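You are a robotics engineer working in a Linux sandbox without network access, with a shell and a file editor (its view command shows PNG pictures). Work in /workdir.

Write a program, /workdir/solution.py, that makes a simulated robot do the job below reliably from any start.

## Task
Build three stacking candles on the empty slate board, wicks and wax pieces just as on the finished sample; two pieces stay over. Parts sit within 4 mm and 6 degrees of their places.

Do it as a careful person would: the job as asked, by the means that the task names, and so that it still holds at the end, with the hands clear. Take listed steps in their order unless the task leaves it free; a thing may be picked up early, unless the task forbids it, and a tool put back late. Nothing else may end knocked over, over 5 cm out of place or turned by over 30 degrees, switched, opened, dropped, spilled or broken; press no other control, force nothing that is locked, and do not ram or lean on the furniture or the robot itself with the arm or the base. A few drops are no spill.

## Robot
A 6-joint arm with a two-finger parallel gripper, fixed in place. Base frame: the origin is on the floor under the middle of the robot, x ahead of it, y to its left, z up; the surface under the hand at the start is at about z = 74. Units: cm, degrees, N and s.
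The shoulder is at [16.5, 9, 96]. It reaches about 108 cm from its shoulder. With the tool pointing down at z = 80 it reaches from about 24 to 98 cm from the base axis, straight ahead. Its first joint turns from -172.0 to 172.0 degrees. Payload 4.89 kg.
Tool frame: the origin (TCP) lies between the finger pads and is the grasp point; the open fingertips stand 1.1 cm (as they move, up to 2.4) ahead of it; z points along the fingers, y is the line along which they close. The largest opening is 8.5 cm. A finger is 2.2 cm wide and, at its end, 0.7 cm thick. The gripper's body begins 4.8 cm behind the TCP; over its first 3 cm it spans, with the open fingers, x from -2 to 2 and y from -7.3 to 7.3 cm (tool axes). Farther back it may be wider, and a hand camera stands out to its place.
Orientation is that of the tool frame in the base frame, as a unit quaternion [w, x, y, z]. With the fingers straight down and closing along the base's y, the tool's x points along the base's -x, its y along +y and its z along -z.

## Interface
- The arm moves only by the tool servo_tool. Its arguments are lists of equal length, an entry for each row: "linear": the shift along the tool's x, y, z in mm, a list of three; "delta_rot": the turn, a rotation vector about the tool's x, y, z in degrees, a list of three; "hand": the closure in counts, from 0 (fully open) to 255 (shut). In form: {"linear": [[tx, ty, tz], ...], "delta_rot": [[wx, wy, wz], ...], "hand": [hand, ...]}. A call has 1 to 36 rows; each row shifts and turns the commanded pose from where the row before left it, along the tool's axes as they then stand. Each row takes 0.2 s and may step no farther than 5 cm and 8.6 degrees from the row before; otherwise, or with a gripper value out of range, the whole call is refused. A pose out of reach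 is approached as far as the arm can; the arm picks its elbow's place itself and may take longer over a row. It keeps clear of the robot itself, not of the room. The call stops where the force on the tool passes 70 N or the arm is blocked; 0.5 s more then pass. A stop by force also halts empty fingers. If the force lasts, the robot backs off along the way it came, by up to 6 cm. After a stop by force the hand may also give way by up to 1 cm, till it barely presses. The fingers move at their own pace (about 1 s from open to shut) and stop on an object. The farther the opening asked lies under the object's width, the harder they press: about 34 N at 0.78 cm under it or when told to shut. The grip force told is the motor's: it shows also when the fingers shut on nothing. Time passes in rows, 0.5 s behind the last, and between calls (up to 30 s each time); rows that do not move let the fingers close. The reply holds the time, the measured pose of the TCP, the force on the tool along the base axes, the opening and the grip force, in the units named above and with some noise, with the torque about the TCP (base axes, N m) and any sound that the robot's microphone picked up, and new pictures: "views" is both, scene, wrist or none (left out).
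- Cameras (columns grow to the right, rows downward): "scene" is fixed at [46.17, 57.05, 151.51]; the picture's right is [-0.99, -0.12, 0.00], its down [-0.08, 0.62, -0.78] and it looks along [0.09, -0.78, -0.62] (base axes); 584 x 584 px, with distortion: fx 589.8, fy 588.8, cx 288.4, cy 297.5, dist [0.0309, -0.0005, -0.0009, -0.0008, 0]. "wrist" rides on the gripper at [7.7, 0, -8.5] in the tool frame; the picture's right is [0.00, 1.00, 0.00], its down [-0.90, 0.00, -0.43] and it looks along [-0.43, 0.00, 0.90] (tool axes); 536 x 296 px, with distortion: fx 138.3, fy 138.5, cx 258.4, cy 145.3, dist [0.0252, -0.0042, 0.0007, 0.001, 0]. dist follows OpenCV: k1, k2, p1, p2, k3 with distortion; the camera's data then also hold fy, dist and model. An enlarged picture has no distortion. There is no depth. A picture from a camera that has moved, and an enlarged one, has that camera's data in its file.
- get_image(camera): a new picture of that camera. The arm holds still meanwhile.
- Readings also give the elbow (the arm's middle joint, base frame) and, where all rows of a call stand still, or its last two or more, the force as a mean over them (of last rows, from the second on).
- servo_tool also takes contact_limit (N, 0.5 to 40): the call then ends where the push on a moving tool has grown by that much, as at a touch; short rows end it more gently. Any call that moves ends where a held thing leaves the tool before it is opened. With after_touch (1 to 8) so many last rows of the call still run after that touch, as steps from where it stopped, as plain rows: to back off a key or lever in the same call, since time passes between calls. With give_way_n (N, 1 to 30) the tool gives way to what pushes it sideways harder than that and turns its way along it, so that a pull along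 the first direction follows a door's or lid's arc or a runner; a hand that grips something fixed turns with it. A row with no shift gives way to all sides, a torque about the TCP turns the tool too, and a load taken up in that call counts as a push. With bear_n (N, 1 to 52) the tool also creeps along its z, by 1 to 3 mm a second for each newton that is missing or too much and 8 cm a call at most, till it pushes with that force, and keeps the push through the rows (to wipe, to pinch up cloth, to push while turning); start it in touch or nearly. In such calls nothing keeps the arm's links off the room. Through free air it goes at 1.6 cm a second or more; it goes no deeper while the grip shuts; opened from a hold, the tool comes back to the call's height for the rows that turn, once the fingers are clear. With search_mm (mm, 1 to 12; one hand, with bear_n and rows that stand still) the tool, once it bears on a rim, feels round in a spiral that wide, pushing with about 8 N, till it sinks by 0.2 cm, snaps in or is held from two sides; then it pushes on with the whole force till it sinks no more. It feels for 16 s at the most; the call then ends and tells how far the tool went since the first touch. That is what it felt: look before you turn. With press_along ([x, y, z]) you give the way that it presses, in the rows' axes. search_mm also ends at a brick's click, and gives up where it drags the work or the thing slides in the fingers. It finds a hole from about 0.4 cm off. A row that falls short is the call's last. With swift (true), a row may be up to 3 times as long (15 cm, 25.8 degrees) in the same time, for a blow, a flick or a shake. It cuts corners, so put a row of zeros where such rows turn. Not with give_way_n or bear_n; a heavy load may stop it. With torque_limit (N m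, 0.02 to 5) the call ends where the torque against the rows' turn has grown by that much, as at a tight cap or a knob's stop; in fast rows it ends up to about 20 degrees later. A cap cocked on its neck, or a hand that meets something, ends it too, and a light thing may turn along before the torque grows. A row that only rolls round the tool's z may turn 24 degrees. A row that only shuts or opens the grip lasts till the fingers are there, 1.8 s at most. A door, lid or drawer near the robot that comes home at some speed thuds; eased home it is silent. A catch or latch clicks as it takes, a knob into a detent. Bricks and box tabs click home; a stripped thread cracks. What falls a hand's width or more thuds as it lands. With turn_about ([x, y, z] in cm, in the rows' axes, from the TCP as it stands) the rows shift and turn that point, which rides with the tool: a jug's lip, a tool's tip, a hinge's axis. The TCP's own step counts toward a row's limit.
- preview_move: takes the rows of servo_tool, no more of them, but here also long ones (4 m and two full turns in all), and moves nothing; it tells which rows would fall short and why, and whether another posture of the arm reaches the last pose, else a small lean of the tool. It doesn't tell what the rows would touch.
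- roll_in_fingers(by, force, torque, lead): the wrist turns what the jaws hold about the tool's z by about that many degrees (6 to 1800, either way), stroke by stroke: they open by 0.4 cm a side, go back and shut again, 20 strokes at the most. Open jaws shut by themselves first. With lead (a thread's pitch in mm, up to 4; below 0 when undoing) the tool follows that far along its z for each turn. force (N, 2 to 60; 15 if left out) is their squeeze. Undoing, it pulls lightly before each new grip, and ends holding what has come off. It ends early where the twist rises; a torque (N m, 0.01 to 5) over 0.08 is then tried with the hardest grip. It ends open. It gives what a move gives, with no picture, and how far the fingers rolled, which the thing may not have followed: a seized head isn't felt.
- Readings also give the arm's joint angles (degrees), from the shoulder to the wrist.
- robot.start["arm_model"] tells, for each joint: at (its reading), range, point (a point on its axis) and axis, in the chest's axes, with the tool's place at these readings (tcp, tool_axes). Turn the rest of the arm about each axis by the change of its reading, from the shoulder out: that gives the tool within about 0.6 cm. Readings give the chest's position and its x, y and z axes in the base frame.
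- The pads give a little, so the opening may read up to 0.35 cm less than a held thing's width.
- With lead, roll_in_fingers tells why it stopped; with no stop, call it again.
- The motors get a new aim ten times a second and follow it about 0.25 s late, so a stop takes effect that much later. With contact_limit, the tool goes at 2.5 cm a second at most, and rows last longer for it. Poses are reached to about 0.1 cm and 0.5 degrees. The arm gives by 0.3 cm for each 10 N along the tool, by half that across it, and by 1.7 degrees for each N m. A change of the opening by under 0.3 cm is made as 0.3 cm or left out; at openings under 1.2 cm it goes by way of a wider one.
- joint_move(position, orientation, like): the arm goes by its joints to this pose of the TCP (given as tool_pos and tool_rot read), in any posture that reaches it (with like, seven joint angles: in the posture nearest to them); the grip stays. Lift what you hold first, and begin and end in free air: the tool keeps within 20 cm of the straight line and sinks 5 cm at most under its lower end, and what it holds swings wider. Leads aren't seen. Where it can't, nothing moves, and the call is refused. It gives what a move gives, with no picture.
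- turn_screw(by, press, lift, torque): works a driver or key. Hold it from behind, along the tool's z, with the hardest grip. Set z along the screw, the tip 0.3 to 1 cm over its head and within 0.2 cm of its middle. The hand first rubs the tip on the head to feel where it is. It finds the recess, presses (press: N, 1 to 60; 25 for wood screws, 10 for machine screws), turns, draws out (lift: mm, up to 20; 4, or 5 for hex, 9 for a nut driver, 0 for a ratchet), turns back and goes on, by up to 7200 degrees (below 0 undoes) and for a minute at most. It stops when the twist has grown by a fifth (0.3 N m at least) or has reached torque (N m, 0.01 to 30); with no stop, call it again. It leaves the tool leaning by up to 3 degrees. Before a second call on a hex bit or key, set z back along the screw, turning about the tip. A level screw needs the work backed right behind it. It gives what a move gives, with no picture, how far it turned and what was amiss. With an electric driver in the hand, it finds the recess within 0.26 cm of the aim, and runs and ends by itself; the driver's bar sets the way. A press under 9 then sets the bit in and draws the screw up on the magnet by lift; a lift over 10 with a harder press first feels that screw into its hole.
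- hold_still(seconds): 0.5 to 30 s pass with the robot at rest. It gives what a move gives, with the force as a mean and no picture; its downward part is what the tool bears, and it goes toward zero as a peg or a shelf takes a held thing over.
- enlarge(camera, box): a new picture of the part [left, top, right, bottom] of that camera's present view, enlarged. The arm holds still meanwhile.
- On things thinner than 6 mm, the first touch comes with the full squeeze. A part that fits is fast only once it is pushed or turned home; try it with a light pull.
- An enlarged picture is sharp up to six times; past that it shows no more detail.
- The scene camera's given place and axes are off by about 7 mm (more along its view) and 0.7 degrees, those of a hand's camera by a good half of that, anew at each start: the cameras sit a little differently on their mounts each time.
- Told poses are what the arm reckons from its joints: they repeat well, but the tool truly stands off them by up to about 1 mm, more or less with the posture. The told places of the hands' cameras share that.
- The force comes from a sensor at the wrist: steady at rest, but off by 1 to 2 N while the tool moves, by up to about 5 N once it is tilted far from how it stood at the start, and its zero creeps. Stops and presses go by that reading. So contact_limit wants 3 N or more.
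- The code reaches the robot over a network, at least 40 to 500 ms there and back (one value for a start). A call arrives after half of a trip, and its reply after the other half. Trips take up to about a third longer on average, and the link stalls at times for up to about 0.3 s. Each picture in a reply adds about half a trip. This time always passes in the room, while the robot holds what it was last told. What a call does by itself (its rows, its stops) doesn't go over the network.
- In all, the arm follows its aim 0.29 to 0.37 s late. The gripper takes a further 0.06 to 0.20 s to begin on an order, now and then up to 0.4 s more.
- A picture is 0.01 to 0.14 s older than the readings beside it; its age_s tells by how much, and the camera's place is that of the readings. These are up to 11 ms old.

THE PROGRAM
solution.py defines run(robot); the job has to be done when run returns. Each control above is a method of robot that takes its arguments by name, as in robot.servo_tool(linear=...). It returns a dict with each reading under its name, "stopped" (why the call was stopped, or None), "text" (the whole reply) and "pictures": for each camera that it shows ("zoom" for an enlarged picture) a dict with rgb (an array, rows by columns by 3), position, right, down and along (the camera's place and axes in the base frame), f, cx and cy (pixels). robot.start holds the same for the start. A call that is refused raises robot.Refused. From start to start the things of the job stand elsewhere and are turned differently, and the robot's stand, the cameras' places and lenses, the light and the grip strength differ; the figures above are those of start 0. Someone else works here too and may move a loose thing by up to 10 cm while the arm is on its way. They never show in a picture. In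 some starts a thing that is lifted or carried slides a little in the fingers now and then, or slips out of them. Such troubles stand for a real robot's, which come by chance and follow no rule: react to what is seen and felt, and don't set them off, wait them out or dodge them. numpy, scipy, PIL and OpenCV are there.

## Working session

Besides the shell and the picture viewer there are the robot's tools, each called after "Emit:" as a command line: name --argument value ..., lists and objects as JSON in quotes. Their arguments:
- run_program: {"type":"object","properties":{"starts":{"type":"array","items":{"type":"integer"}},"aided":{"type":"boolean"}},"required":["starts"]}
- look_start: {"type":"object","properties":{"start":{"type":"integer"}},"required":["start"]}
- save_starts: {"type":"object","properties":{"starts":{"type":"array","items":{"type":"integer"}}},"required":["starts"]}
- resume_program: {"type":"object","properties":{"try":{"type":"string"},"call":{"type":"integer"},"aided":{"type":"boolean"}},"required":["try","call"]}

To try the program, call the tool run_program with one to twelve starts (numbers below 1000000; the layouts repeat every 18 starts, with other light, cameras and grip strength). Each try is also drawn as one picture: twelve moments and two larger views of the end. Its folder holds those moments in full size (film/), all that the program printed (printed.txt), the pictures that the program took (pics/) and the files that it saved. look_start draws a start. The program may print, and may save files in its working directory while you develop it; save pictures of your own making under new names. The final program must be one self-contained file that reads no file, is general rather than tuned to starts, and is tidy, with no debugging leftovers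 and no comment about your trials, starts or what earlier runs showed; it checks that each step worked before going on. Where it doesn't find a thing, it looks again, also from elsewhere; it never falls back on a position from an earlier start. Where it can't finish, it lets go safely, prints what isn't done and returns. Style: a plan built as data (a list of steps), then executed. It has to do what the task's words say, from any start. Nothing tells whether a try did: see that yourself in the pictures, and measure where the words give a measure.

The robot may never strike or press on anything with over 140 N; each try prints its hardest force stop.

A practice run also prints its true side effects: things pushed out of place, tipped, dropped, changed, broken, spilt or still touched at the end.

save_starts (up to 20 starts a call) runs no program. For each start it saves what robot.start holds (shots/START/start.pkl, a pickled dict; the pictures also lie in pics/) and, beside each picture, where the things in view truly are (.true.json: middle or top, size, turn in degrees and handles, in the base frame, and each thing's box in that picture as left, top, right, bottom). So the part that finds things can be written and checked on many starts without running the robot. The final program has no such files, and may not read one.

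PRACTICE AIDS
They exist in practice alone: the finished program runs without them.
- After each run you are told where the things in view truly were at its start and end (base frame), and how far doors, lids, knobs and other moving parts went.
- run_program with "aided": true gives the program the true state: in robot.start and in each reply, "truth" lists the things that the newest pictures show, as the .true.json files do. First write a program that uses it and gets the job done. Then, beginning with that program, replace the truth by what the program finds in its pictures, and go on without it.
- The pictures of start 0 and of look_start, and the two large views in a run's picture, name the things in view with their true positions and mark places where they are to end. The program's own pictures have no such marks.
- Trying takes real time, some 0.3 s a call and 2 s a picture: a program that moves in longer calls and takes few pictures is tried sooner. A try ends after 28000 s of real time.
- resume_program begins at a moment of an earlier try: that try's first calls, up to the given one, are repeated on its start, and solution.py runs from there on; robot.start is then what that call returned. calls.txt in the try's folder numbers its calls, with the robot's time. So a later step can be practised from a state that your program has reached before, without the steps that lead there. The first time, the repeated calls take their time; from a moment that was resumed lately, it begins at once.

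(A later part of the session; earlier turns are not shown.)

```bash
cd /workdir; ls; ls src w runs; cat src/a_base.py src/b_bodies.py
```

```text
pics
runs
shots
solution.py
src
start0
w
runs:
002_start5
003_start17
004_start17
005_start10
006_start10
007_start10

src:
a_base.py
b_bodies.py
c_vision.py

w:
a.png
b.png
cal.py
cams.py
dims.py
dims2.py
e1.py
e2.py
e3.py
e4.py
geo.py
lib0.py
lib1.py
sheet.py
sheet0.png
sheet1.png
sheet2.png
t.py
views10.pkl
"""Builds three stacking candles on the empty slate board, just as on the finished sample.

The hand camera finds the table and the things on it, is calibrated on the board and reads the
sample. From that a list of steps is made and carried out. The hand works leaning, so that a wick
passes beside the gripper and each piece can be carried all the way down to its seat.

Units are cm, degrees and N, in the base frame. A hand pose is the array [x, y, z, heading, lean]:
the place of the TCP, the direction that the fingers lean towards, and their angle from plumb.
"""
import heapq
import itertools
from dataclasses import dataclass, field, replace
from functools import cached_property
from typing import Callable

import cv2
import numpy as np
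from scipy.spatial.transform import Rotation

# The workplace and the kit.
TABLE_Z = 74.0
TABLE_SIZE = (116.3, 39.8)
SILL_DEPTH, SILL_UNDER, SILL_TOP = 9.2, 23.7, 26.6
WINDOW_DEPTH = 5.0
BOARD_SIZE = (29.0, 10.4, 2.4)
SOCKET_PITCH, SOCKET_DEPTH, SAUCER_RADIUS, NUMBER_OFFSET = 9.5, 1.55, 3.19, 4.3
RACK_SIZE = (14.2, 4.9, 3.0)
RACK_PITCH, RACK_DEPTH = 5.0, 2.2
WICK_RADIUS, WICK_LENGTHS = 0.3, (14.1, 16.7, 19.9)
WICK_SURPLUS = 2.7  # by how much a wick is longer than its stack of pieces
HOLE_RADIUS, HOLE_CHAMFER, EDGE_CHAMFER = 0.385, 0.2, 0.11

# The robot.
UPPER_ARM, FOREARM, WRIST_SIDE, WRIST_LINK, WRIST_TO_TCP = 42.5, 39.2, 13.3, 10.0, 24.2
FULL_OPENING, COUNTS_PER_CM = 8.5, 30.0
MAX_ROWS = 36

UP = np.array([0.0, 0.0, 1.0])


class Failed(Exception):
    """A step did not work out."""


# ---------------------------------------------------------------------------------- geometry

def unit(v):
    return v / np.maximum(np.linalg.norm(v, axis=-1, keepdims=True), 1e-9)


def direction(angle):
    """Level unit vector(s) at this angle from the base's x."""
    a = np.radians(angle)
    return np.stack([np.cos(a), np.sin(a), np.zeros_like(a)], axis=-1)


def angle_of(v):
    return float(np.degrees(np.arctan2(v[1], v[0])))


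def wrap(angle, period=360.0):
    return (angle + period / 2) % period - period / 2


def turn(vector):
    """Rotation matrix of a rotation vector in degrees."""
    return cv2.Rodrigues(np.radians(np.asarray(vector, float)))[0]


def span(reach, step):
    """Values from -reach to reach, about a step apart, with 0 among them."""
    n = round(reach / step)
    return np.linspace(-reach, reach, 2 * n + 1) if n else np.zeros(1)


def lattice(*values):
    return np.stack(np.meshgrid(*values, indexing="ij"), axis=-1).reshape(-1, len(values))


@dataclass
class Frame:
    """Where a thing is and how it is turned."""
    place: np.ndarray
    axes: np.ndarray = field(default_factory=lambda: np.eye(3))

    @staticmethod
    def level(place, yaw):
        return Frame(np.asarray(place, float), turn(UP * yaw))

    @property
    def yaw(self):
        return angle_of(self.axes[:, 0])

    @property
    def tilt(self):
        return float(np.degrees(np.arccos(np.clip(self.axes[2, 2], -1, 1))))

    def out(self, points):
        """From this frame to the base frame."""
        return np.asarray(points, float) @ self.axes.T + self.place

    def into(self, points):
        """From the base frame to this frame."""
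        return (np.asarray(points, float) - self.place) @ self.axes

    def carry(self, inner):
        return Frame(self.out(inner.place), self.axes @ inner.axes)

    def relative(self, outer):
        return Frame(self.into(outer.place), self.axes.T @ outer.axes)


def tool_frame(pose):
    ahead, lean = direction(pose[3]), np.radians(pose[4])
    x = -ahead * np.cos(lean) - UP * np.sin(lean)
    z = ahead * np.sin(lean) - UP * np.cos(lean)
    return Frame(np.array(pose[:3], float), np.stack([x, np.cross(z, x), z], axis=1))


def hand_pose(place, heading, lean):
    return np.array([*place, heading, lean], float)


def shifted(pose, shift):
    return pose + np.array([*shift, 0.0, 0.0])


def between(start, end, step, turn_step):
    """The poses on the straight way from one pose to another, without the first."""
    change = end - start
    count = max(np.linalg.norm(change[:3]) / step, np.linalg.norm(change[3:]) / turn_step, 1)
    return np.linspace(start, end, int(np.ceil(count)) + 1)[1:]


# ---------------------------------------------------------------------------- models of things
# A model tells which of its edges a camera sees, as line segments in the model's own frame.

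def loop(points):
    return np.stack([points, np.roll(points, -1, axis=0)], axis=1)


def circle(radius, z, count=36):
    return direction(np.arange(count) * 360 / count) * radius + UP * z


def silhouette(points, eye):
    """The outline of a convex cloud of points."""
    sight = unit(points.mean(axis=0) - eye)
    across = np.linalg.svd(sight[None])[2][1:]
    flat = (points - eye) @ across.T / ((points - eye) @ sight)[:, None]
    return loop(points[cv2.convexHull(flat.astype(np.float32), returnPoints=False)[:, 0]])


class Shape:
    """A wax piece: rings (radius, height) around a hole, with the origin under its middle."""

    def __init__(self, name, profile, sides=0, rib_depth=0.0, creases=(0, 1, 2, 3)):
        self.name, self.sides, self.creases = name, sides, creases
        self.radius, self.height = np.max(profile, axis=0)
        self.period = 360 / sides if sides else 0.0
        self.width = 2 * self.radius * np.cos(np.radians(self.period / 2))
        self.top_radius = profile[-1][0]
        self.prism = bool(sides) and not rib_depth
        angles = np.linspace(0, 360, sides if self.prism else 72, endpoint=False)
        dent = rib_depth * (1 - np.cos(np.radians(angles * sides))) / 2
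        self.rings = np.array([direction(angles) * (r - dent)[:, None] + UP * z for r, z in profile])

    @cached_property
    def faces(self):
        """Outward normals of the bands of faces: the bottom, those between rings, the top."""
        around = np.roll(self.rings, -1, axis=1) - self.rings
        bands = np.cross(around[:-1], np.diff(self.rings, axis=0))
        cap = np.broadcast_to(UP, (1, *bands.shape[1:]))
        return np.concatenate([-cap, bands, cap])

    def outline(self, eye):
        return silhouette(self.rings.reshape(-1, 3), eye)

    def edges(self, eye):
        found = [self.outline(eye)]
        for k in self.creases:
            sight = eye - self.rings[k]
            k %= len(self.rings)
            found.append(loop(self.rings[k])[((self.faces[k:k + 2] * sight).sum(-1) > 0).all(0)])
        if self.prism:
            facing = (self.faces[2] * (eye - self.rings[1])).sum(-1) > 0
            found.append(self.rings[1:3].swapaxes(0, 1)[facing & np.roll(facing, 1)])
        for z, outward in ((0.0, -1), (self.height, 1)):
            rise = (eye[2] - z) * outward
            if rise > 0:
                throat = circle(HOLE_RADIUS, z - outward * HOLE_CHAMFER)
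                at_mouth = throat + (eye - throat) * HOLE_CHAMFER / (rise + HOLE_CHAMFER)
                visible = np.linalg.norm(at_mouth[:, :2], axis=1) < HOLE_RADIUS + HOLE_CHAMFER
                found += [loop(circle(HOLE_RADIUS + HOLE_CHAMFER, z)), loop(throat)[visible]]
        return np.concatenate(found)


def chamfered(radius, height, inset=EDGE_CHAMFER):
    return [(radius - inset, 0), (radius, EDGE_CHAMFER),
            (radius, height - EDGE_CHAMFER), (radius - inset, height)]


SHAPES = {shape.name: shape for shape in (
    Shape("disc", chamfered(2.7, 1.6)),
    Shape("hexagon", chamfered(2.6, 2.2, 0.13), sides=6),
    Shape("drum", chamfered(2.1, 2.8), sides=12, rib_depth=0.19),
    Shape("cube", chamfered(2.45, 3.4, 0.15), sides=4),
    Shape("cone", [(2.1, 0), (2.2, EDGE_CHAMFER), (2.2, 1.1), (0.8, 3.6)], creases=(0, -1)),
    Shape("ball", [(2.2 * np.cos(a), 1.9 + 2.2 * np.sin(a))
                   for a in np.linspace(-1, 1, 15) * np.arcsin(1.9 / 2.2)], creases=(0, -1)))}


@dataclass
class Stick:
    """The stretch of a wick between two heights on its axis; it may begin at the tapered foot."""
    low: float
    high: float
    with_foot: bool = False

    def edges(self, eye):
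        if self.with_foot:
            rings = [(0.16, self.low), (WICK_RADIUS, self.low + 0.35), (WICK_RADIUS, self.high)]
            outline = silhouette(np.concatenate([circle(r, z) for r, z in rings]), eye)
            return outline[outline[:, :, 2].min(axis=1) < self.high]
        side = unit(np.cross(UP, eye)) * WICK_RADIUS
        return np.array([[s * side + UP * self.low, s * side + UP * self.high] for s in (1, -1)])


@dataclass
class Lines:
    """Edges that show from wherever the camera looks."""
    segments: np.ndarray

    def edges(self, eye):
        return self.segments


def rectangle(length, width, z=0.0):
    corners = np.array([[-1, 1, 0], [-1, -1, 0], [1, -1, 0], [1, 1, 0]]) * [length / 2, width / 2, 0]
    return loop(corners + UP * z)


# Table, boards and rack have their origin in the middle of their top and x along their length.
# The table's y points to the wall; a board's numbers are on its -y side and count along x.
SOCKETS = np.outer([-1, 0, 1], [SOCKET_PITCH, 0, 0])
RACK_HOLES = np.outer([-1, 0, 1], [RACK_PITCH, 0, 0])
TABLE_EDGES = Lines(rectangle(*TABLE_SIZE)[:3])
RACK_EDGES = Lines(rectangle(*RACK_SIZE[:2]))
SAUCERS = Lines(np.concatenate([loop(circle(SAUCER_RADIUS, 0, 72) + s) for s in SOCKETS]))
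BOARD_EDGES = Lines(np.concatenate([SAUCERS.segments, rectangle(*BOARD_SIZE[:2], z=-0.15)]))
```

```bash
cd /workdir; cat src/c_vision.py
```

```text
# ------------------------------------------------------------------------------------ pictures

@dataclass
class Shot:
    """A picture and its camera, whose axes are the picture's right, down and along."""
    rgb: np.ndarray
    camera: Frame
    focal: float
    centre: np.ndarray

    @staticmethod
    def of(picture):
        u, _, v = np.linalg.svd(np.stack([picture[k] for k in ("right", "down", "along")], axis=1))
        return Shot(cv2.GaussianBlur(picture["rgb"].astype(np.float32), (0, 0), 0.7),
                    Frame(np.array(picture["position"], float), u @ v),
                    picture["f"], np.array([picture["cx"], picture["cy"]]))

    def corrected(self, mount):
        """The same picture, with the camera shifted, turned and its focal length scaled."""
        camera = self.camera.carry(Frame(mount[:3], turn(mount[3:6])))
        return replace(self, camera=camera, focal=self.focal * (1 + mount[6]))

    def project(self, points):
        seen = self.camera.into(points)
        return self.centre + self.focal * seen[..., :2] / np.maximum(seen[..., 2:], 1e-3)

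    def shows(self, pixels, border=2):
        return ((pixels > border) & (pixels < np.array(self.rgb.shape[1::-1]) - 1 - border)).all(-1)

    def at(self, pixels):
        grid = np.clip(pixels, -1e4, 1e4).astype(np.float32).reshape(len(pixels), -1, 2)
        colours = cv2.remap(self.rgb, grid, None, cv2.INTER_LINEAR, borderMode=cv2.BORDER_REPLICATE)
        return colours.reshape(*pixels.shape[:-1], 3)

    def pixels_per_cm(self, place):
        return self.focal / max(self.camera.into(place)[2], 1.0)

    def gradients(self, blur):
        """The products xx, xy and yy of the colour gradient, per pixel."""
        image = cv2.GaussianBlur(self.rgb, (0, 0), blur)
        dy, dx = np.gradient(image * blur, axis=(0, 1))
        return np.stack([(dx * dx).sum(-1), (dx * dy).sum(-1), (dy * dy).sum(-1)], axis=-1)


def trace(shot, segments, frame, count):
    """About count points along these segments of a thing, with their normals in the picture."""
    ends = shot.project(frame.out(segments))
    lengths = np.linalg.norm(np.diff(shot.camera.into(frame.out(segments)), axis=1)[:, 0], axis=1)
    lengths *= np.sqrt(np.maximum(1e-4, 1 - (unit(np.diff(segments, axis=1)[:, 0]) * unit(
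        frame.into(shot.camera.place) - segments[:, 0])).sum(-1) ** 2))
    total = np.cumsum(lengths)
    marks = (np.arange(count) + 0.5) / count * total[-1]
    index = np.searchsorted(total, marks)
    part = ((total[index] - marks) / lengths[index])[:, None]
    points = segments[index, 0] * part + segments[index, 1] * (1 - part)
    return points, unit(ends[index, 1] - ends[index, 0]) @ np.array([[0.0, -1.0], [1.0, 0.0]])


def visible_edges(shot, model, frame, count=240):
    return trace(shot, model.edges(frame.into(shot.camera.place)), frame, count)


def nearest_edges(shot, pixels, normals, reach):
    """How far along each normal the best colour edge lies, and how strong it is."""
    offsets = span(reach + 1, 0.5)
    line = pixels[:, None] + offsets[:, None] * normals[:, None]
    along = normals[:, None, ::-1] * [1.5, -1.5]
    colours = sum(shot.at(line + k * along) for k in (-1, 0, 1)) / 3
    slope = np.linalg.norm(np.gradient(colours, 0.5, axis=1), axis=2)
    peak = (slope[:, 1:-1] >= slope[:, :-2]) & (slope[:, 1:-1] > slope[:, 2:])
    merit = peak * np.sqrt(slope[:, 1:-1]) * np.exp(-0.5 * (offsets[1:-1] / reach) ** 2)
    best = merit.argmax(axis=1) + 1
    before, top, after = (slope[np.arange(len(best)), best + k] for k in (-1, 0, 1))
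    fraction = np.clip(0.5 * (after - before) / (2 * top - before - after + 1e-6), -0.5, 0.5)
    return offsets[best] + 0.5 * fraction, top * (merit.max(axis=1) > 0) * shot.shows(pixels)


def edge_support(shots, model, frame):
    """The share of a model's edges in view that the pictures bear out, from 0 to 1."""
    shares = []
    for shot in shots:
        points, normals = visible_edges(shot, model, frame)
        pixels = shot.project(frame.out(points))
        slack = max(0.8, 0.035 * shot.pixels_per_cm(frame.place))
        offset, strength = nearest_edges(shot, pixels, normals, 2.5 * slack)
        share = strength ** 2 / (strength ** 2 + 9) * np.exp(-0.5 * (offset / slack) ** 2)
        shares.append(share[shot.shows(pixels)])
    shares = np.concatenate(shares)
    return float(shares.sum() / max(len(shares), 100))


def scan(shots, model, turns, places, step):
    """Of these turns and places, about a step apart, the one whose edges the pictures show best."""
    scores = np.zeros((len(turns), len(places)))
    middle = places.mean(axis=0)
    for shot in shots:
        gradients = shot.gradients(max(0.8, 0.45 * step * shot.pixels_per_cm(middle)))
        for k, axes in enumerate(turns):
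            points, normals = visible_edges(shot, model, Frame(middle, axes), 120)
            pixels = shot.project(points @ axes.T + places[:, None])
            inside = shot.shows(pixels)
            column, row = np.moveaxis(np.rint(pixels * inside[..., None]).astype(int), -1, 0)
            xx, xy, yy = np.moveaxis(gradients[row, column], -1, 0)
            x, y = normals.T
            across = xx * x * x + 2 * xy * x * y + yy * y * y
            strength = np.sqrt(np.maximum(across - 6 * (xx + yy - across), 0))
            scores[k] += (inside * strength / (strength + 6)).mean(axis=1)
    k, j = np.unravel_index(scores.argmax(), scores.shape)
    return Frame(places[j], turns[k])


def align(shots, model, frame, spread, reach, basis=np.eye(3), mount_spread=np.zeros(7)):
    """Fits a model's edges to the pictures, looking for them up to reach cm away.

    spread tells how far the frame may be off: along and about the axes of basis. mount_spread
    tells the same of the camera. Gives the frame and the correction of the camera's mount.
    """
    spreads = np.array([*spread, *mount_spread], float)
    free = np.flatnonzero(spreads)
    change = np.zeros(len(spreads))

    def moved(x):
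        return Frame(frame.place + basis @ x[:3], turn(basis @ x[3:6]) @ frame.axes)

    def misfit(x, matches):
        now = moved(x)
        return np.concatenate([((shot.corrected(x[6:]).project(now.out(points)) - pixels) * normals)
                               .sum(-1) for shot, points, pixels, normals in matches])

    for radius in np.geomspace(max(2.0, reach * shots[0].pixels_per_cm(frame.place)), 2.0, 6):
        matches, trust = [], []
        for shot in shots:
            view = shot.corrected(change[6:])
            points, normals = visible_edges(view, model, moved(change))
            pixels = view.project(moved(change).out(points))
            offset, strength = nearest_edges(view, pixels, normals, radius)
            matches.append((shot, points, pixels + offset[:, None] * normals, normals))
            trust.append(strength ** 2 / (strength ** 2 + 16))
        for _ in range(3):
            error = misfit(change, matches)
            slopes = np.stack([misfit(change + 1e-3 * np.eye(len(change))[k], matches) - error
                               for k in free], axis=1) * 1e3
            weight = np.concatenate(trust) / (1 + (error / (0.35 * radius)) ** 2) ** 2 / radius ** 2
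            prior = 1 / spreads[free] ** 2
            change[free] -= np.linalg.solve((slopes.T * weight) @ slopes + np.diag(prior),
                                            (slopes.T * weight) @ error + prior * change[free])
    return moved(change), change[6:]


# ------------------------------------------------------------------------- views from straight up

def soft(value, threshold, width):
    """Near 1 above the threshold and near 0 below it."""
    return 0.5 + 0.5 * np.tanh((value - threshold) / width)


@dataclass
class TopView:
    """A level plane as seen from straight above: log colours, by the x and y of a frame."""
    frame: Frame
    cell: float
    points: np.ndarray
    colour: np.ndarray
    known: np.ndarray

    @staticmethod
    def of(shots, frame, size, cell):
        """Each spot is taken from the nearest camera that sees it."""
        xs, ys = span(size[0] / 2, cell), span(size[1] / 2, cell)
        points = frame.out(lattice(xs, ys, [0.0]).reshape(len(xs), len(ys), 3))
        colour, distance = np.zeros(points.shape, np.float32), np.full(points.shape[:2], np.inf)
        for shot in shots:
            pixels = shot.project(points)
            here = np.linalg.norm(points - shot.camera.place, axis=-1)
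            better = shot.shows(pixels) & (here < distance)
            colour[better], distance[better] = np.log(shot.at(pixels) + 6)[better], here[better]
        return TopView(frame, cell, points, colour, np.isfinite(distance))

    @cached_property
    def tint(self):
        """Log red, green and blue as against the usual colour of the plane; 0 where unseen."""
        tint = (self.colour - np.median(self.colour[self.known], axis=0)) * self.known[..., None]
        return np.moveaxis(tint, -1, 0)

    def best_match(self, layers, size, allowed=True):
        """The level frame where the patterns (functions of x and y) fit their maps best."""
        reach = span(round(np.hypot(*size) / 2 / self.cell + 4) * self.cell, self.cell)
        offsets = lattice(reach, reach, [0.0]).reshape(len(reach), len(reach), 3)
        best = (-np.inf, None)
        for yaw in np.arange(0, 180, 90 * self.cell / max(size)):
            x, y, _ = np.moveaxis(offsets @ turn(UP * yaw), -1, 0)
            score = sum(cv2.filter2D(np.float32(image), -1, np.float32(pattern(x, y)),
                                     borderType=cv2.BORDER_CONSTANT) for image, pattern in layers)
            score = np.where(allowed, score * self.cell ** 2 / (size[0] * size[1]), -np.inf)
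            if score.max() > best[0]:
                spot = self.points[np.unravel_index(score.argmax(), score.shape)]
                best = (float(score.max()), Frame.level(spot, self.frame.yaw + yaw))
        return best


def within(x, y, size, border=0.0):
    return (abs(x) < size[0] / 2 + border) & (abs(y) < size[1] / 2 + border)


def slab(size, border):
    """The pattern of a rectangle that stands out from a border around it."""
    return lambda x, y: 2.0 * within(x, y, size) - within(x, y, size, border)


def saucers(x, y):
    return np.hypot(x - SOCKET_PITCH * np.clip(np.rint(x / SOCKET_PITCH), -1, 1), y) < SAUCER_RADIUS


def spot_table(shots):
    """The table: a khaki rectangle on a red floor, with the wall on the side away from the robot."""
    evidence = 0
    for shot in shots:
        view = TopView.of([shot], Frame(UP * TABLE_Z), (280, 280), 1.5)
        red, green, blue = np.moveaxis(view.colour, -1, 0)
        khaki = soft(green - 0.68 * red - 0.32 * blue, -0.065, 0.02) * soft(red - blue, 0.2, 0.06)
        evidence += view.known * soft(red, np.log(45), 0.1) * (2 * khaki - 1)
    score, table = view.best_match([(evidence, slab(TABLE_SIZE, 4.5))], TABLE_SIZE)
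    if table.axes[:, 1] @ table.place < 0:
        table = Frame.level(table.place, table.yaw + 180)
    return score / len(shots), table


def spot_board(view, apart_from=None):
    """A slate board with brass saucers; the empty one shows them best."""
    red, _, blue = view.tint
    slate = soft(blue - red, 0.25, 0.08) * soft(-red, 0.2, 0.1)
    brass = soft(red - blue, 0.45, 0.1)
    allowed = apart_from is None or ~within(
        *np.moveaxis(apart_from.into(view.points), -1, 0)[:2], 1.8 * np.array(BOARD_SIZE))
    return view.best_match([(slate, lambda x, y: slab(BOARD_SIZE, 1.2)(x, y) - saucers(x, y)),
                            (brass, saucers)], BOARD_SIZE[:2], allowed)


def spot_rack(view):
    red, green, _ = view.tint
    walnut = soft(red - green, 0.14, 0.05) * soft(-red, 0.12, 0.08) * soft(green - red, -0.8, 0.1)
    return view.best_match([(walnut, slab(RACK_SIZE, 1.2))], RACK_SIZE[:2])


def numbered(shots, board):
    """The board's frame, turned so that the printed numbers are on its -y side."""
    def print_contrast(frame):
        patch = lattice(span(0.4, 0.1), span(0.6, 0.1), [0.0]) - [0, NUMBER_OFFSET, 0]
        contrasts = [0.0]
        for shot, socket in itertools.product(shots, SOCKETS):
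            pixels = shot.project(frame.out([socket + patch + [dx, 0, 0] for dx in (0, -2.2, 2.2)]))
            if shot.shows(pixels).all() and frame.into(shot.camera.place)[1] < 15:
                number, *beside = np.log(shot.at(pixels).min(axis=-1).mean(axis=-1) + 6)
                contrasts.append(np.clip(number - max(beside), 0, 0.5))
        return sum(contrasts)

    return max((board, Frame.level(board.place, board.yaw + 180)), key=print_contrast)


def spot_pieces(view):
    """Places where something as large as a piece differs from the table in hue or is brighter."""
    side = 2 * round(9 / view.cell) + 1
    levels = np.clip(128 + 60 * np.moveaxis(view.tint, 0, -1), 0, 255).astype(np.uint8)
    red, green, blue = view.tint - (np.moveaxis(cv2.medianBlur(levels, side), -1, 0) - 127.5) / 60
    other = np.maximum(soft(np.hypot(red - green, (red + green) / 2 - blue), 0.3, 0.06),
                       soft(blue, 0.2, 0.05)) * view.known
    cover = cv2.GaussianBlur(np.float32(other), (0, 0), 1.2 / view.cell)
    peaks = cover >= np.maximum(0.5, cv2.dilate(cover, np.ones((round(3 / view.cell),) * 2)))
    return view.points[peaks][np.argsort(-cover[peaks])]
```

```bash
cd /workdir; cat w/lib1.py; cat w/e3.py; cat w/cal.py; cat w/geo.py; cat w/sheet.py
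```

```text
import numpy as np, pickle, time
from scipy.spatial.transform import Rotation as Ro
np.set_printoptions(precision=2,suppress=True,linewidth=200)
Z=np.array([0,0,1.])
def rot_of(r):
    q=r['tool_rot']; return Ro.from_quat([q[1],q[2],q[3],q[0]]).as_matrix()
def orient(az,tilt):
    a=np.radians(az);t=np.radians(tilt)
    h=np.array([np.cos(a),np.sin(a),0]); up=np.array([0,0,1.])
    z=h*np.sin(t)-up*np.cos(t); x=-h*np.cos(t)-up*np.sin(t)
    return np.stack([x,np.cross(z,x),z],1)
def tip(w): return 2.4-5.7+np.sqrt(5.7**2-(w/2-.57)**2)
class Arm:
    def __init__(s,robot):
        s.robot=robot; s.r=robot.start; s.hand=0; s.cp=s.p; s.cR=s.R
    @property
    def p(s): return np.array(s.r['tool_pos'],float)
    @property
    def R(s): return rot_of(s.r)
    def move(s,p,R=None,step=4.0,turn=7.0,**kw):
        p=np.array(p,float); R=s.cR if R is None else R
        p0,R0=s.cp,s.cR
        rv=Ro.from_matrix(R0.T@R).as_rotvec()
        n=int(max(1,np.ceil(np.linalg.norm(p-p0)/step),np.ceil(np.degrees(np.linalg.norm(rv))/turn)))
        lin=[(( R0@Ro.from_rotvec(rv*i/n).as_matrix()).T@(p-p0)/n*10).tolist() for i in range(n)]+[[0,0,0]]*2
        rot=[np.degrees(rv/n).tolist()]*n+[[0,0,0]]*2
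        s.cp,s.cR=p,R
        for i in range(0,len(lin),36):
            s.r=s.robot.servo_tool(linear=lin[i:i+36],delta_rot=rot[i:i+36],hand=[s.hand]*len(lin[i:i+36]),**kw)
            if s.r['stopped']: print('STOP',s.r['stopped']); s.cp,s.cR=s.p,s.R; break
        print('move',p,'err',s.p-p,np.degrees(Ro.from_matrix(R.T@s.R).as_rotvec()),'F',s.r['ft_force'],'w',s.r['width'],s.r['clock'],[k for k in s.r if k not in KEYS])
        return s.r
    def grip(s,w):
        s.hand=int(np.clip(255-w*30,0,255)); s.r=s.robot.servo_tool(linear=[[0,0,0]],delta_rot=[[0,0,0]],hand=[s.hand]); print('grip',w,s.r['width'],s.r['grasp_force'],s.r['ft_force'],s.r['clock']); return s.r
    def snap(s,name,P=None,z=1):
        R=s.R; pic=dict(position=s.p+R@[7.7,0,-8.5],right=R@[0,1,0],down=R@[-.903,0,-.429],along=R@[-.429,0,.903],f=138.3,cx=258.4,cy=145.3)
        c=proj(pic,P) if P is not None else np.array([268,148])
        box=np.clip([c[0]-268/z,c[1]-148/z,c[0]+268/z,c[1]+148/z],0,[536,296,536,296])
        r=s.robot.enlarge(camera='wrist',box=box.tolist())
        r['arm']={k:v for k,v in s.r.items() if k!='pictures'}
        pickle.dump(dict(r),open(name+'.pkl','wb')); return r
    def scene(s,name,P,h=60):
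        c=proj(s.robot.start['pictures']['scene'],P)
        r=s.robot.enlarge(camera='scene',box=np.clip([c[0]-h,c[1]-h,c[0]+h,c[1]+h],0,584).tolist())
        pickle.dump(dict(r),open(name+'.pkl','wb')); return r
KEYS={'stopped','text','clock','tool_pos','tool_rot','ft_force','ft_torque','width','grasp_force','joint angles','elbow',"joints allow a turn about the tool's z of",'chest position','chest axes','truth','pictures'}
def proj(pic,P):
    d=np.array(P,float)-pic['position']; z=d@pic['along']
    return np.array([pic['cx']+pic['f']*(d@pic['right'])/z,pic['cy']+pic['f']*(d@pic['down'])/z])
def run(robot):
    A=Arm(robot); st=robot.start
    T={t['name']:t for t in st['truth']}
    C=lambda n:np.array(T[n]['centre'])
    b=np.array([61.28,-49.15,76.4]); yaw=np.radians(-134.3); u=np.array([np.cos(yaw),np.sin(yaw),0]); v=np.cross(Z,u); az=-44.3
    A.move(A.p,orient(-45,0))
    k=0
    for az_,tilt,h in ((-45,0,12),(-45,35,12),(-80,30,20),(-110,10,22),(-10,30,12),(20,10,14),(-45,-15,14)):
        if k==0: A.move(b-v*3+Z*30,orient(-45,0))
        A.move(b-v*3+[0,0,h],orient(az_,tilt)); A.snap(f'cal{k}',b,2.2); k+=1
    R=orient(az,35)
    w=C('medium wooden wick')
    A.move(b-v*12+Z*14,R)
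    for i,d in enumerate((5,-5)):
        A.move(w-v*12+u*d+Z*8,R); A.snap(f'rack{i}',w+v*4,1.8)
    A.grip(2.5)
    g=w*[1,1,0]+Z*80.0; off=R[:,2]*(tip(.6)-1)
    A.move(g-off-v*4+Z*4); A.snap('w_pre',g,3)
    A.move(g-off,contact_limit=6); A.snap('w_at',g,4)
    A.grip(0); A.snap('w_grip',g,4)
    A.move(g-off+Z*4.5,step=1); A.snap('w_lift',g+Z*2,4)
    s=b+u*9.5
    hold=80-74.8
    A.move(g-off+Z*6-v*6); A.move(s-off+Z*(hold+3)-v*5); A.move(s-off+Z*(hold+.6)); A.snap('w_over',s+Z*1,5)
    A.move(s-off+Z*(hold-2.0),contact_limit=5,step=.25); A.snap('w_in',s+Z*1,5)
    print(A.r['text'])
    A.move(A.cp+Z*.05)
    A.grip(2.5); A.move(A.cp-v*4+Z*3); r=A.snap('w_free',s+Z*6,2)
    print([t for t in r['truth'] if 'wick' in t['name']])
    A.grip(8.5)
    for i,d in enumerate((4,-4)):
        A.move(s+Z*18-v*2+u*d); A.snap(f'tip{i}',s+Z*13,3.5)
    r=robot.get_image(camera='scene'); wk=[t for t in r['truth'] if 'medium' in t['name']][0]; print(wk)
    top=s+(np.array(wk['centre'])-s)*(15.1/6.75)
    for name,wd,h,gh,paz in (('pink wax ball',4.4,3.8,1.9,az),('cream wax cube',3.4,3.4,1.65,-53)):
        g=C(name)*[1,1,0]+Z*(74+gh); Rp=orient(paz,35); off=Rp[:,2]*(tip(wd)-1); n=name[:4]
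        A.move(A.cp-v*12); A.move(g+Z*15-v*3,Rp); A.grip(wd+2)
        A.move(g-off+Z*7); A.snap(n+'_pre',g,5)
        A.move(g-off,contact_limit=6); A.snap(n+'_at',g,4)
        A.grip(wd-.6); A.snap(n+'_grip',g,4)
        A.move(g-off+Z*8); A.snap(n+'_lift',g+Z*8,4)
        off=R[:,2]*(tip(wd)-1)
        A.move(top-off+Z*(gh+3)-v*12,R); A.move(top-off+Z*(gh+3)); A.snap(n+'_over',top+Z*2,3)
        A.move(top-off+Z*(gh-3),contact_limit=4,step=.3); A.snap(n+'_on',top,3)
        if A.r['stopped']: return
        A.move(s-off+Z*(gh-.3),contact_limit=4,step=1); A.snap(n+'_seat',A.p,3); A.scene(n+'_sc',s+Z*8)
        A.move(A.cp+Z*.05); A.grip(wd+1.2); A.move(A.cp-v*5+Z*3); A.snap(n+'_done',s+Z*3,3)
        A.move(A.cp+Z*10-v*5)
        r=robot.get_image(camera='scene'); wk=[t for t in r['truth'] if 'medium' in t['name']][0]; print(wk)
        top=s+(np.array(wk['centre'])-s)*(15.1/6.75)
from geo import *
import sys
from scipy.optimize import least_squares
from scipy.spatial.transform import Rotation as Ro
np.set_printoptions(precision=3)
R='/workdir/runs/005_start10/'
D=[pickle.load(open(R+f'cal{k}.pkl','rb')) for k in range(8)]
def cam(d,x,mode):
    p=d['pictures']['zoom']; Rc=np.stack([p['right'],p['down'],p['along']],1); u,_,vt=np.linalg.svd(Rc); Rc=u@vt
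    if mode=='tool': pc=np.array(d['arm']['tool_pos'])+Rc@(np.array([0,-(7.7*.903-8.5*.429),-(7.7*.429+8.5*.903)])+x[:3])
    else: pc=p['position']+Rc@x[:3]
    return pc,Rc@Ro.from_rotvec(x[3:6]).as_matrix(),p['f'],np.array([p['cx'],p['cy']])
def pr(c,P,s=1):
    q=(P-c[0])@c[1]; return c[3]+c[2]*s*q[...,:2]/q[...,2:]
a=np.linspace(0,2*np.pi,60,endpoint=False); ring=np.stack([np.cos(a),np.sin(a),0*a],1)
def pts(x,c):
    ax=np.array([np.cos(x[9]),np.sin(x[9]),0]); P=np.concatenate([x[6:9]+k*x[10]*ax+x[11]*ring for k in (-1,0,1)])
    n=np.tile(ring,(3,1)); near=((c[0]-P)*n).sum(1)>0
    return P-near[:,None]*[0,0,x[12]],n
for mode in ('tool','cam'):
  for free in (0,1):
    x=np.array([0,0,0,0,0,0,61.2,-49.2,76.4,np.radians(-134),9.5,3.2,0.0,1.0])
    for it,Ls in enumerate((22,14,8,4,3)):
        obs=[]
        for d in D:
            c=cam(d,x,mode); P,n=pts(x,c); uv=pr(c,P); t=pr(c,P+.01*np.cross([0,0,1],n))-uv; nn=np.stack([t[:,1],-t[:,0]],1); nn/=np.linalg.norm(nn,axis=1)[:,None]
            nn*=np.sign(((pr(c,P+.01*n)-uv)*nn).sum(1))[:,None]
            im=d['pictures']['zoom']['rgb'].astype('f4'); g=cv2.GaussianBlur(im[...,0]-im[...,2],(0,0),.8)
            s=np.arange(-Ls,Ls+.1,.5); q=uv[:,None]+s[None,:,None]*nn[:,None]
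            v=cv2.remap(g,q[...,0].astype('f4'),q[...,1].astype('f4'),cv2.INTER_LINEAR,borderValue=np.nan)
            gr=-np.gradient(v,axis=1); ok=np.isfinite(gr).all(1); gr=np.nan_to_num(gr); i=gr.argmax(1).clip(1,len(s)-2); r=np.arange(len(i))
            off=.5*(gr[r,i-1]-gr[r,i+1])/(gr[r,i-1]-2*gr[r,i]+gr[r,i+1]-1e-6); ok&=(gr[r,i]>3)&(abs(off)<1)
            obs.append((ok,uv+(s[i]+.5*off)[:,None]*nn,nn))
        def f(x):
            o=[]
            for d,(ok,m,nn) in zip(D,obs):
                c=cam(d,x,mode); o.append(((pr(c,pts(x,c)[0],x[13])-m)*nn).sum(1)[ok])
            return np.concatenate(o+[[(x[13]-1)*(1 if free else 1e5)]])
        r=least_squares(f,x,loss='cauchy',f_scale=max(.5,Ls/8)); x=r.x
    print(mode,free,x,np.degrees(x[3:6]),np.degrees(x[9]),np.median(abs(r.fun)),np.sqrt(np.mean(r.fun.clip(-2,2)**2)))
import pickle,numpy as np,cv2
from PIL import Image
np.set_printoptions(precision=2,suppress=True,linewidth=200)
def L(f): return list(pickle.load(open(f,'rb'))['pictures'].values())[-1]
def ray(p,u,v):
    x=(u-p['cx'])/p['f'];y=(v-p['cy'])/p.get('fy',p['f'])
    if 'dist' in p:
        x,y=cv2.undistortPoints(np.array([[[x,y]]]),np.eye(3),np.array(p['dist']))[0,0]
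    d=p['along']+x*p['right']+y*p['down']; return p['position'],d/np.linalg.norm(d)
def onz(p,u,v,z):
    o,d=ray(p,u,v); return o+d*(z-o[2])/d[2]
def tri(rs):
    A=sum(np.eye(3)-np.outer(d,d) for o,d in rs); b=sum((np.eye(3)-np.outer(d,d))@o for o,d in rs)
    P=np.linalg.solve(A,b); return P,[np.linalg.norm(np.cross(P-o,d)) for o,d in rs]
U=np.array([[-1,-1,0],[1,-1,0],[0,0,2**.5]])/2**.5
import sys,pickle,numpy as np
from PIL import Image
def load(f):
    if f.endswith('.pkl'):
        d=pickle.load(open(f,'rb')); p=d['pictures'] if 'pictures' in d else {'a':d}
        return Image.fromarray(list(p.values())[-1]['rgb'])
    return Image.open(f).convert('RGB')
cols=int(sys.argv[1]); sc=float(sys.argv[2]); ims=[load(f) for f in sys.argv[3:]]
ims=[i.resize((int(i.width*sc),int(i.height*sc)),Image.LANCZOS) for i in ims]
w=max(i.width for i in ims);h=max(i.height for i in ims)
o=Image.new('RGB',(w*cols,h*((len(ims)+cols-1)//cols)))
for k,i in enumerate(ims): o.paste(i,(k%cols*w,k//cols*h))
o.save('/workdir/w/a.png')
```

View /workdir/start0/pics/000_scene.png

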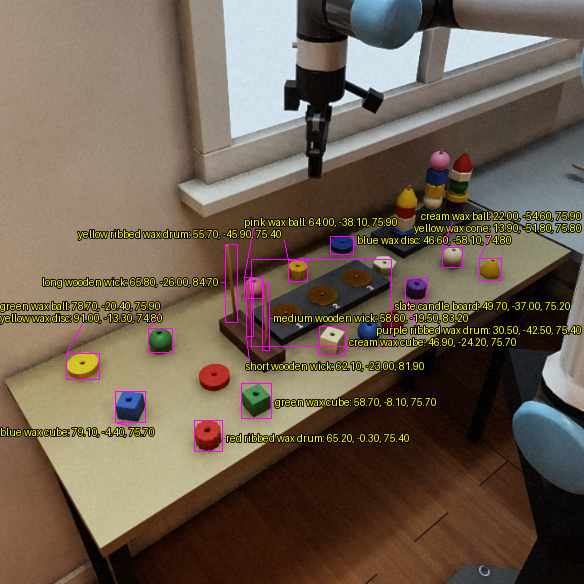

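```bash
cd /workdir; python w/sheet.py 2 1.3 runs/005_start10/sv0.pkl runs/005_start10/sv1.pkl runs/005_start10/sv2.pkl runs/005_start10/sv3.pkl runs/005_start10/cal0.pkl runs/005_start10/cal1.pkl; ls shots/0 shots/0/pics; cat shots/0/pics/*scene*.true.json | head -80; cat w/e4.py
```

```text
shots/0:
pics
start.pkl

shots/0/pics:
000_scene.json
000_scene.png
000_scene.true.json
000_wrist.json
000_wrist.png
000_wrist.true.json
{"time_s": 0.0, "things": [{"name": "slate candle board", "centre": [49.7, -37.0, 75.2], "size": [29.0, 10.4, 2.4], "yaw": -135.0, "tilt": 0, "foot_top_z": [74.0, 76.4], "box": [251, 259, 391, 346]}, {"name": "short wooden wick", "centre": [62.1, -23.0, 81.9], "size": [0.6, 0.6, 14.1], "yaw": -135.0, "tilt": 2, "foot_top_z": [74.8, 88.9], "box": [246, 281, 253, 336]}, {"name": "blue wax disc", "centre": [46.6, -58.1, 74.8], "size": [5.4, 5.4, 1.6], "yaw": 48.0, "tilt": 0, "foot_top_z": [74.0, 75.6], "box": [330, 236, 353, 254]}, {"name": "cream wax cube", "centre": [46.9, -24.2, 75.7], "size": [4.9, 4.9, 3.4], "yaw": -67.0, "tilt": 0, "foot_top_z": [74.0, 77.4], "box": [319, 326, 345, 355]}, {"name": "red ribbed wax drum", "centre": [65.2, -0.3, 75.4], "size": [4.2, 4.2, 2.8], "yaw": -90.0, "tilt": 0, "foot_top_z": [74.0, 76.8], "box": [194, 420, 222, 451]}, {"name": "yellow wax cone", "centre": [13.9, -51.8, 75.8], "size": [4.4, 4.4, 3.6], "yaw": -16.0, "tilt": 0, "foot_top_z": [74.0, 77.6], "box": [479, 258, 501, 280]}, {"name": "long wooden wick", "centre": [65.8, -26.0, 84.7], "size": [0.6, 0.6, 19.9], "yaw": -135.0, "tilt": 2, "foot_top_z": [74.8, 94.7], "box": [225, 244, 237, 322]}, {"name": "green wax cube", "centre": [58.7, -8.1, 75.7], "size": [4.9, 4.9, 3.4], "yaw": 177.0, "tilt": 0, "foot_top_z": [74.0, 77.4], "box": [241, 383, 271, 418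]}, {"name": "cream wax ball", "centre": [22.0, -54.6, 75.9], "size": [4.4, 4.4, 3.8], "yaw": -156.0, "tilt": 0, "foot_top_z": [74.0, 77.8], "box": [442, 247, 462, 267]}, {"name": "yellow ribbed wax drum", "centre": [55.7, -45.9, 75.4], "size": [4.2, 4.2, 2.8], "yaw": 55.0, "tilt": 0, "foot_top_z": [74.0, 76.8], "box": [288, 260, 307, 281]}, {"name": "blue wax cube", "centre": [79.1, -4.4, 75.7], "size": [4.9, 4.9, 3.4], "yaw": -138.0, "tilt": 0, "foot_top_z": [74.0, 77.4], "box": [115, 391, 145, 422]}, {"name": "pink wax ball", "centre": [64.0, -38.1, 75.9], "size": [4.4, 4.4, 3.8], "yaw": 101.0, "tilt": 0, "foot_top_z": [74.0, 77.8], "box": [244, 277, 263, 298]}, {"name": "medium wooden wick", "centre": [58.6, -19.5, 83.2], "size": [0.6, 0.6, 16.7], "yaw": -135.0, "tilt": 2, "foot_top_z": [74.8, 91.5], "box": [262, 283, 269, 350]}, {"name": "purple ribbed wax drum", "centre": [30.5, -42.5, 75.4], "size": [4.2, 4.2, 2.8], "yaw": 4.0, "tilt": 0, "foot_top_z": [74.0, 76.8], "box": [405, 278, 427, 300]}, {"name": "yellow wax disc", "centre": [91.0, -13.3, 74.8], "size": [5.4, 5.4, 1.6], "yaw": -7.0, "tilt": 0, "foot_top_z": [74.0, 75.6], "box": [66, 353, 99, 379]}, {"name": "green wax ball", "centre": [78.7, -20.4, 75.9], "size": [4.4, 4.4, 3.8], "yaw": 77.0, "tilt": 0, "foot_top_z": [74.0, 77.8], "box": [148, 328, 172, 352]}]}def run(robot):
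    A=Arm(robot); st=robot.start
    U=np.array([[-1,-1,0],[1,-1,0],[0,0,2**.5]])/2**.5
    b=np.array([61.28,-49.15,76.4]); u,v=U[0],U[1]
    A.move(A.p,orient(-45,0))
    k=0
    for az_,tilt,h in ((-45,0,12),(-45,35,12),(-80,30,20),(-110,10,22),(-10,30,12),(20,10,14),(-45,-15,14)):
        if k==0: A.move(b-v*3+Z*30,orient(-45,0))
        A.move(b-v*3+[0,0,h],orient(az_,tilt)); A.snap(f'cal{k}',b,2.2); k+=1
    P={'drum':[43.2,-58.5],'cone':[39.3,-66.9],'ball':[35.9,-74.6],'disc':[26,-80.8],'hex':(u*11.6+v*82.2)[:2],'rcone':(u*30+v*67.3)[:2]}
    for n,p in P.items():
        p=np.array([p[0],p[1],76.])
        dv=1 if n in('hex','ball') else 5
        A.move(p+Z*8+v*dv,orient(-45,0)); A.snap(n+'_top',p,6)
        A.move(p+Z*4.5-v*4,orient(-45,35)); A.snap(n+'_side',p,6)
        A.move(p+Z*9-v*4,orient(-45,20))
    s=u*31.5+v*93.3+Z*76.4
    for i in (-1,0,1):
        A.move(s+u*9.5*i-v*14+Z*8,orient(-45,35)); A.snap(f'sam{i+1}',s+u*9.5*i+Z*8,2.2)
        for j,h in enumerate((3,8.5,14)): A.snap(f'sam{i+1}_{j}',s+u*9.5*i+Z*h,5)
    A.move(b-v*14+Z*12)
    p=np.array([76.6,-13.1,76]); A.move(p-v*8+Z*12); A.move(p+Z*8+v*5,orient(-45,0)); A.snap('cube_top',p,6)
    A.move(p+Z*4.5-v*4,orient(-45,35)); A.snap('cube_side',p,6)
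    w=np.array([77.5,-37.1,77.4])
    for i,(d,az) in enumerate(((-12,-75),(10,-20))):
        A.move(w-v*12+u*d+Z*12,orient(az,25)); A.snap(f'rack{i}',w+Z*8,2); A.snap(f'rackz{i}',w,4)
```

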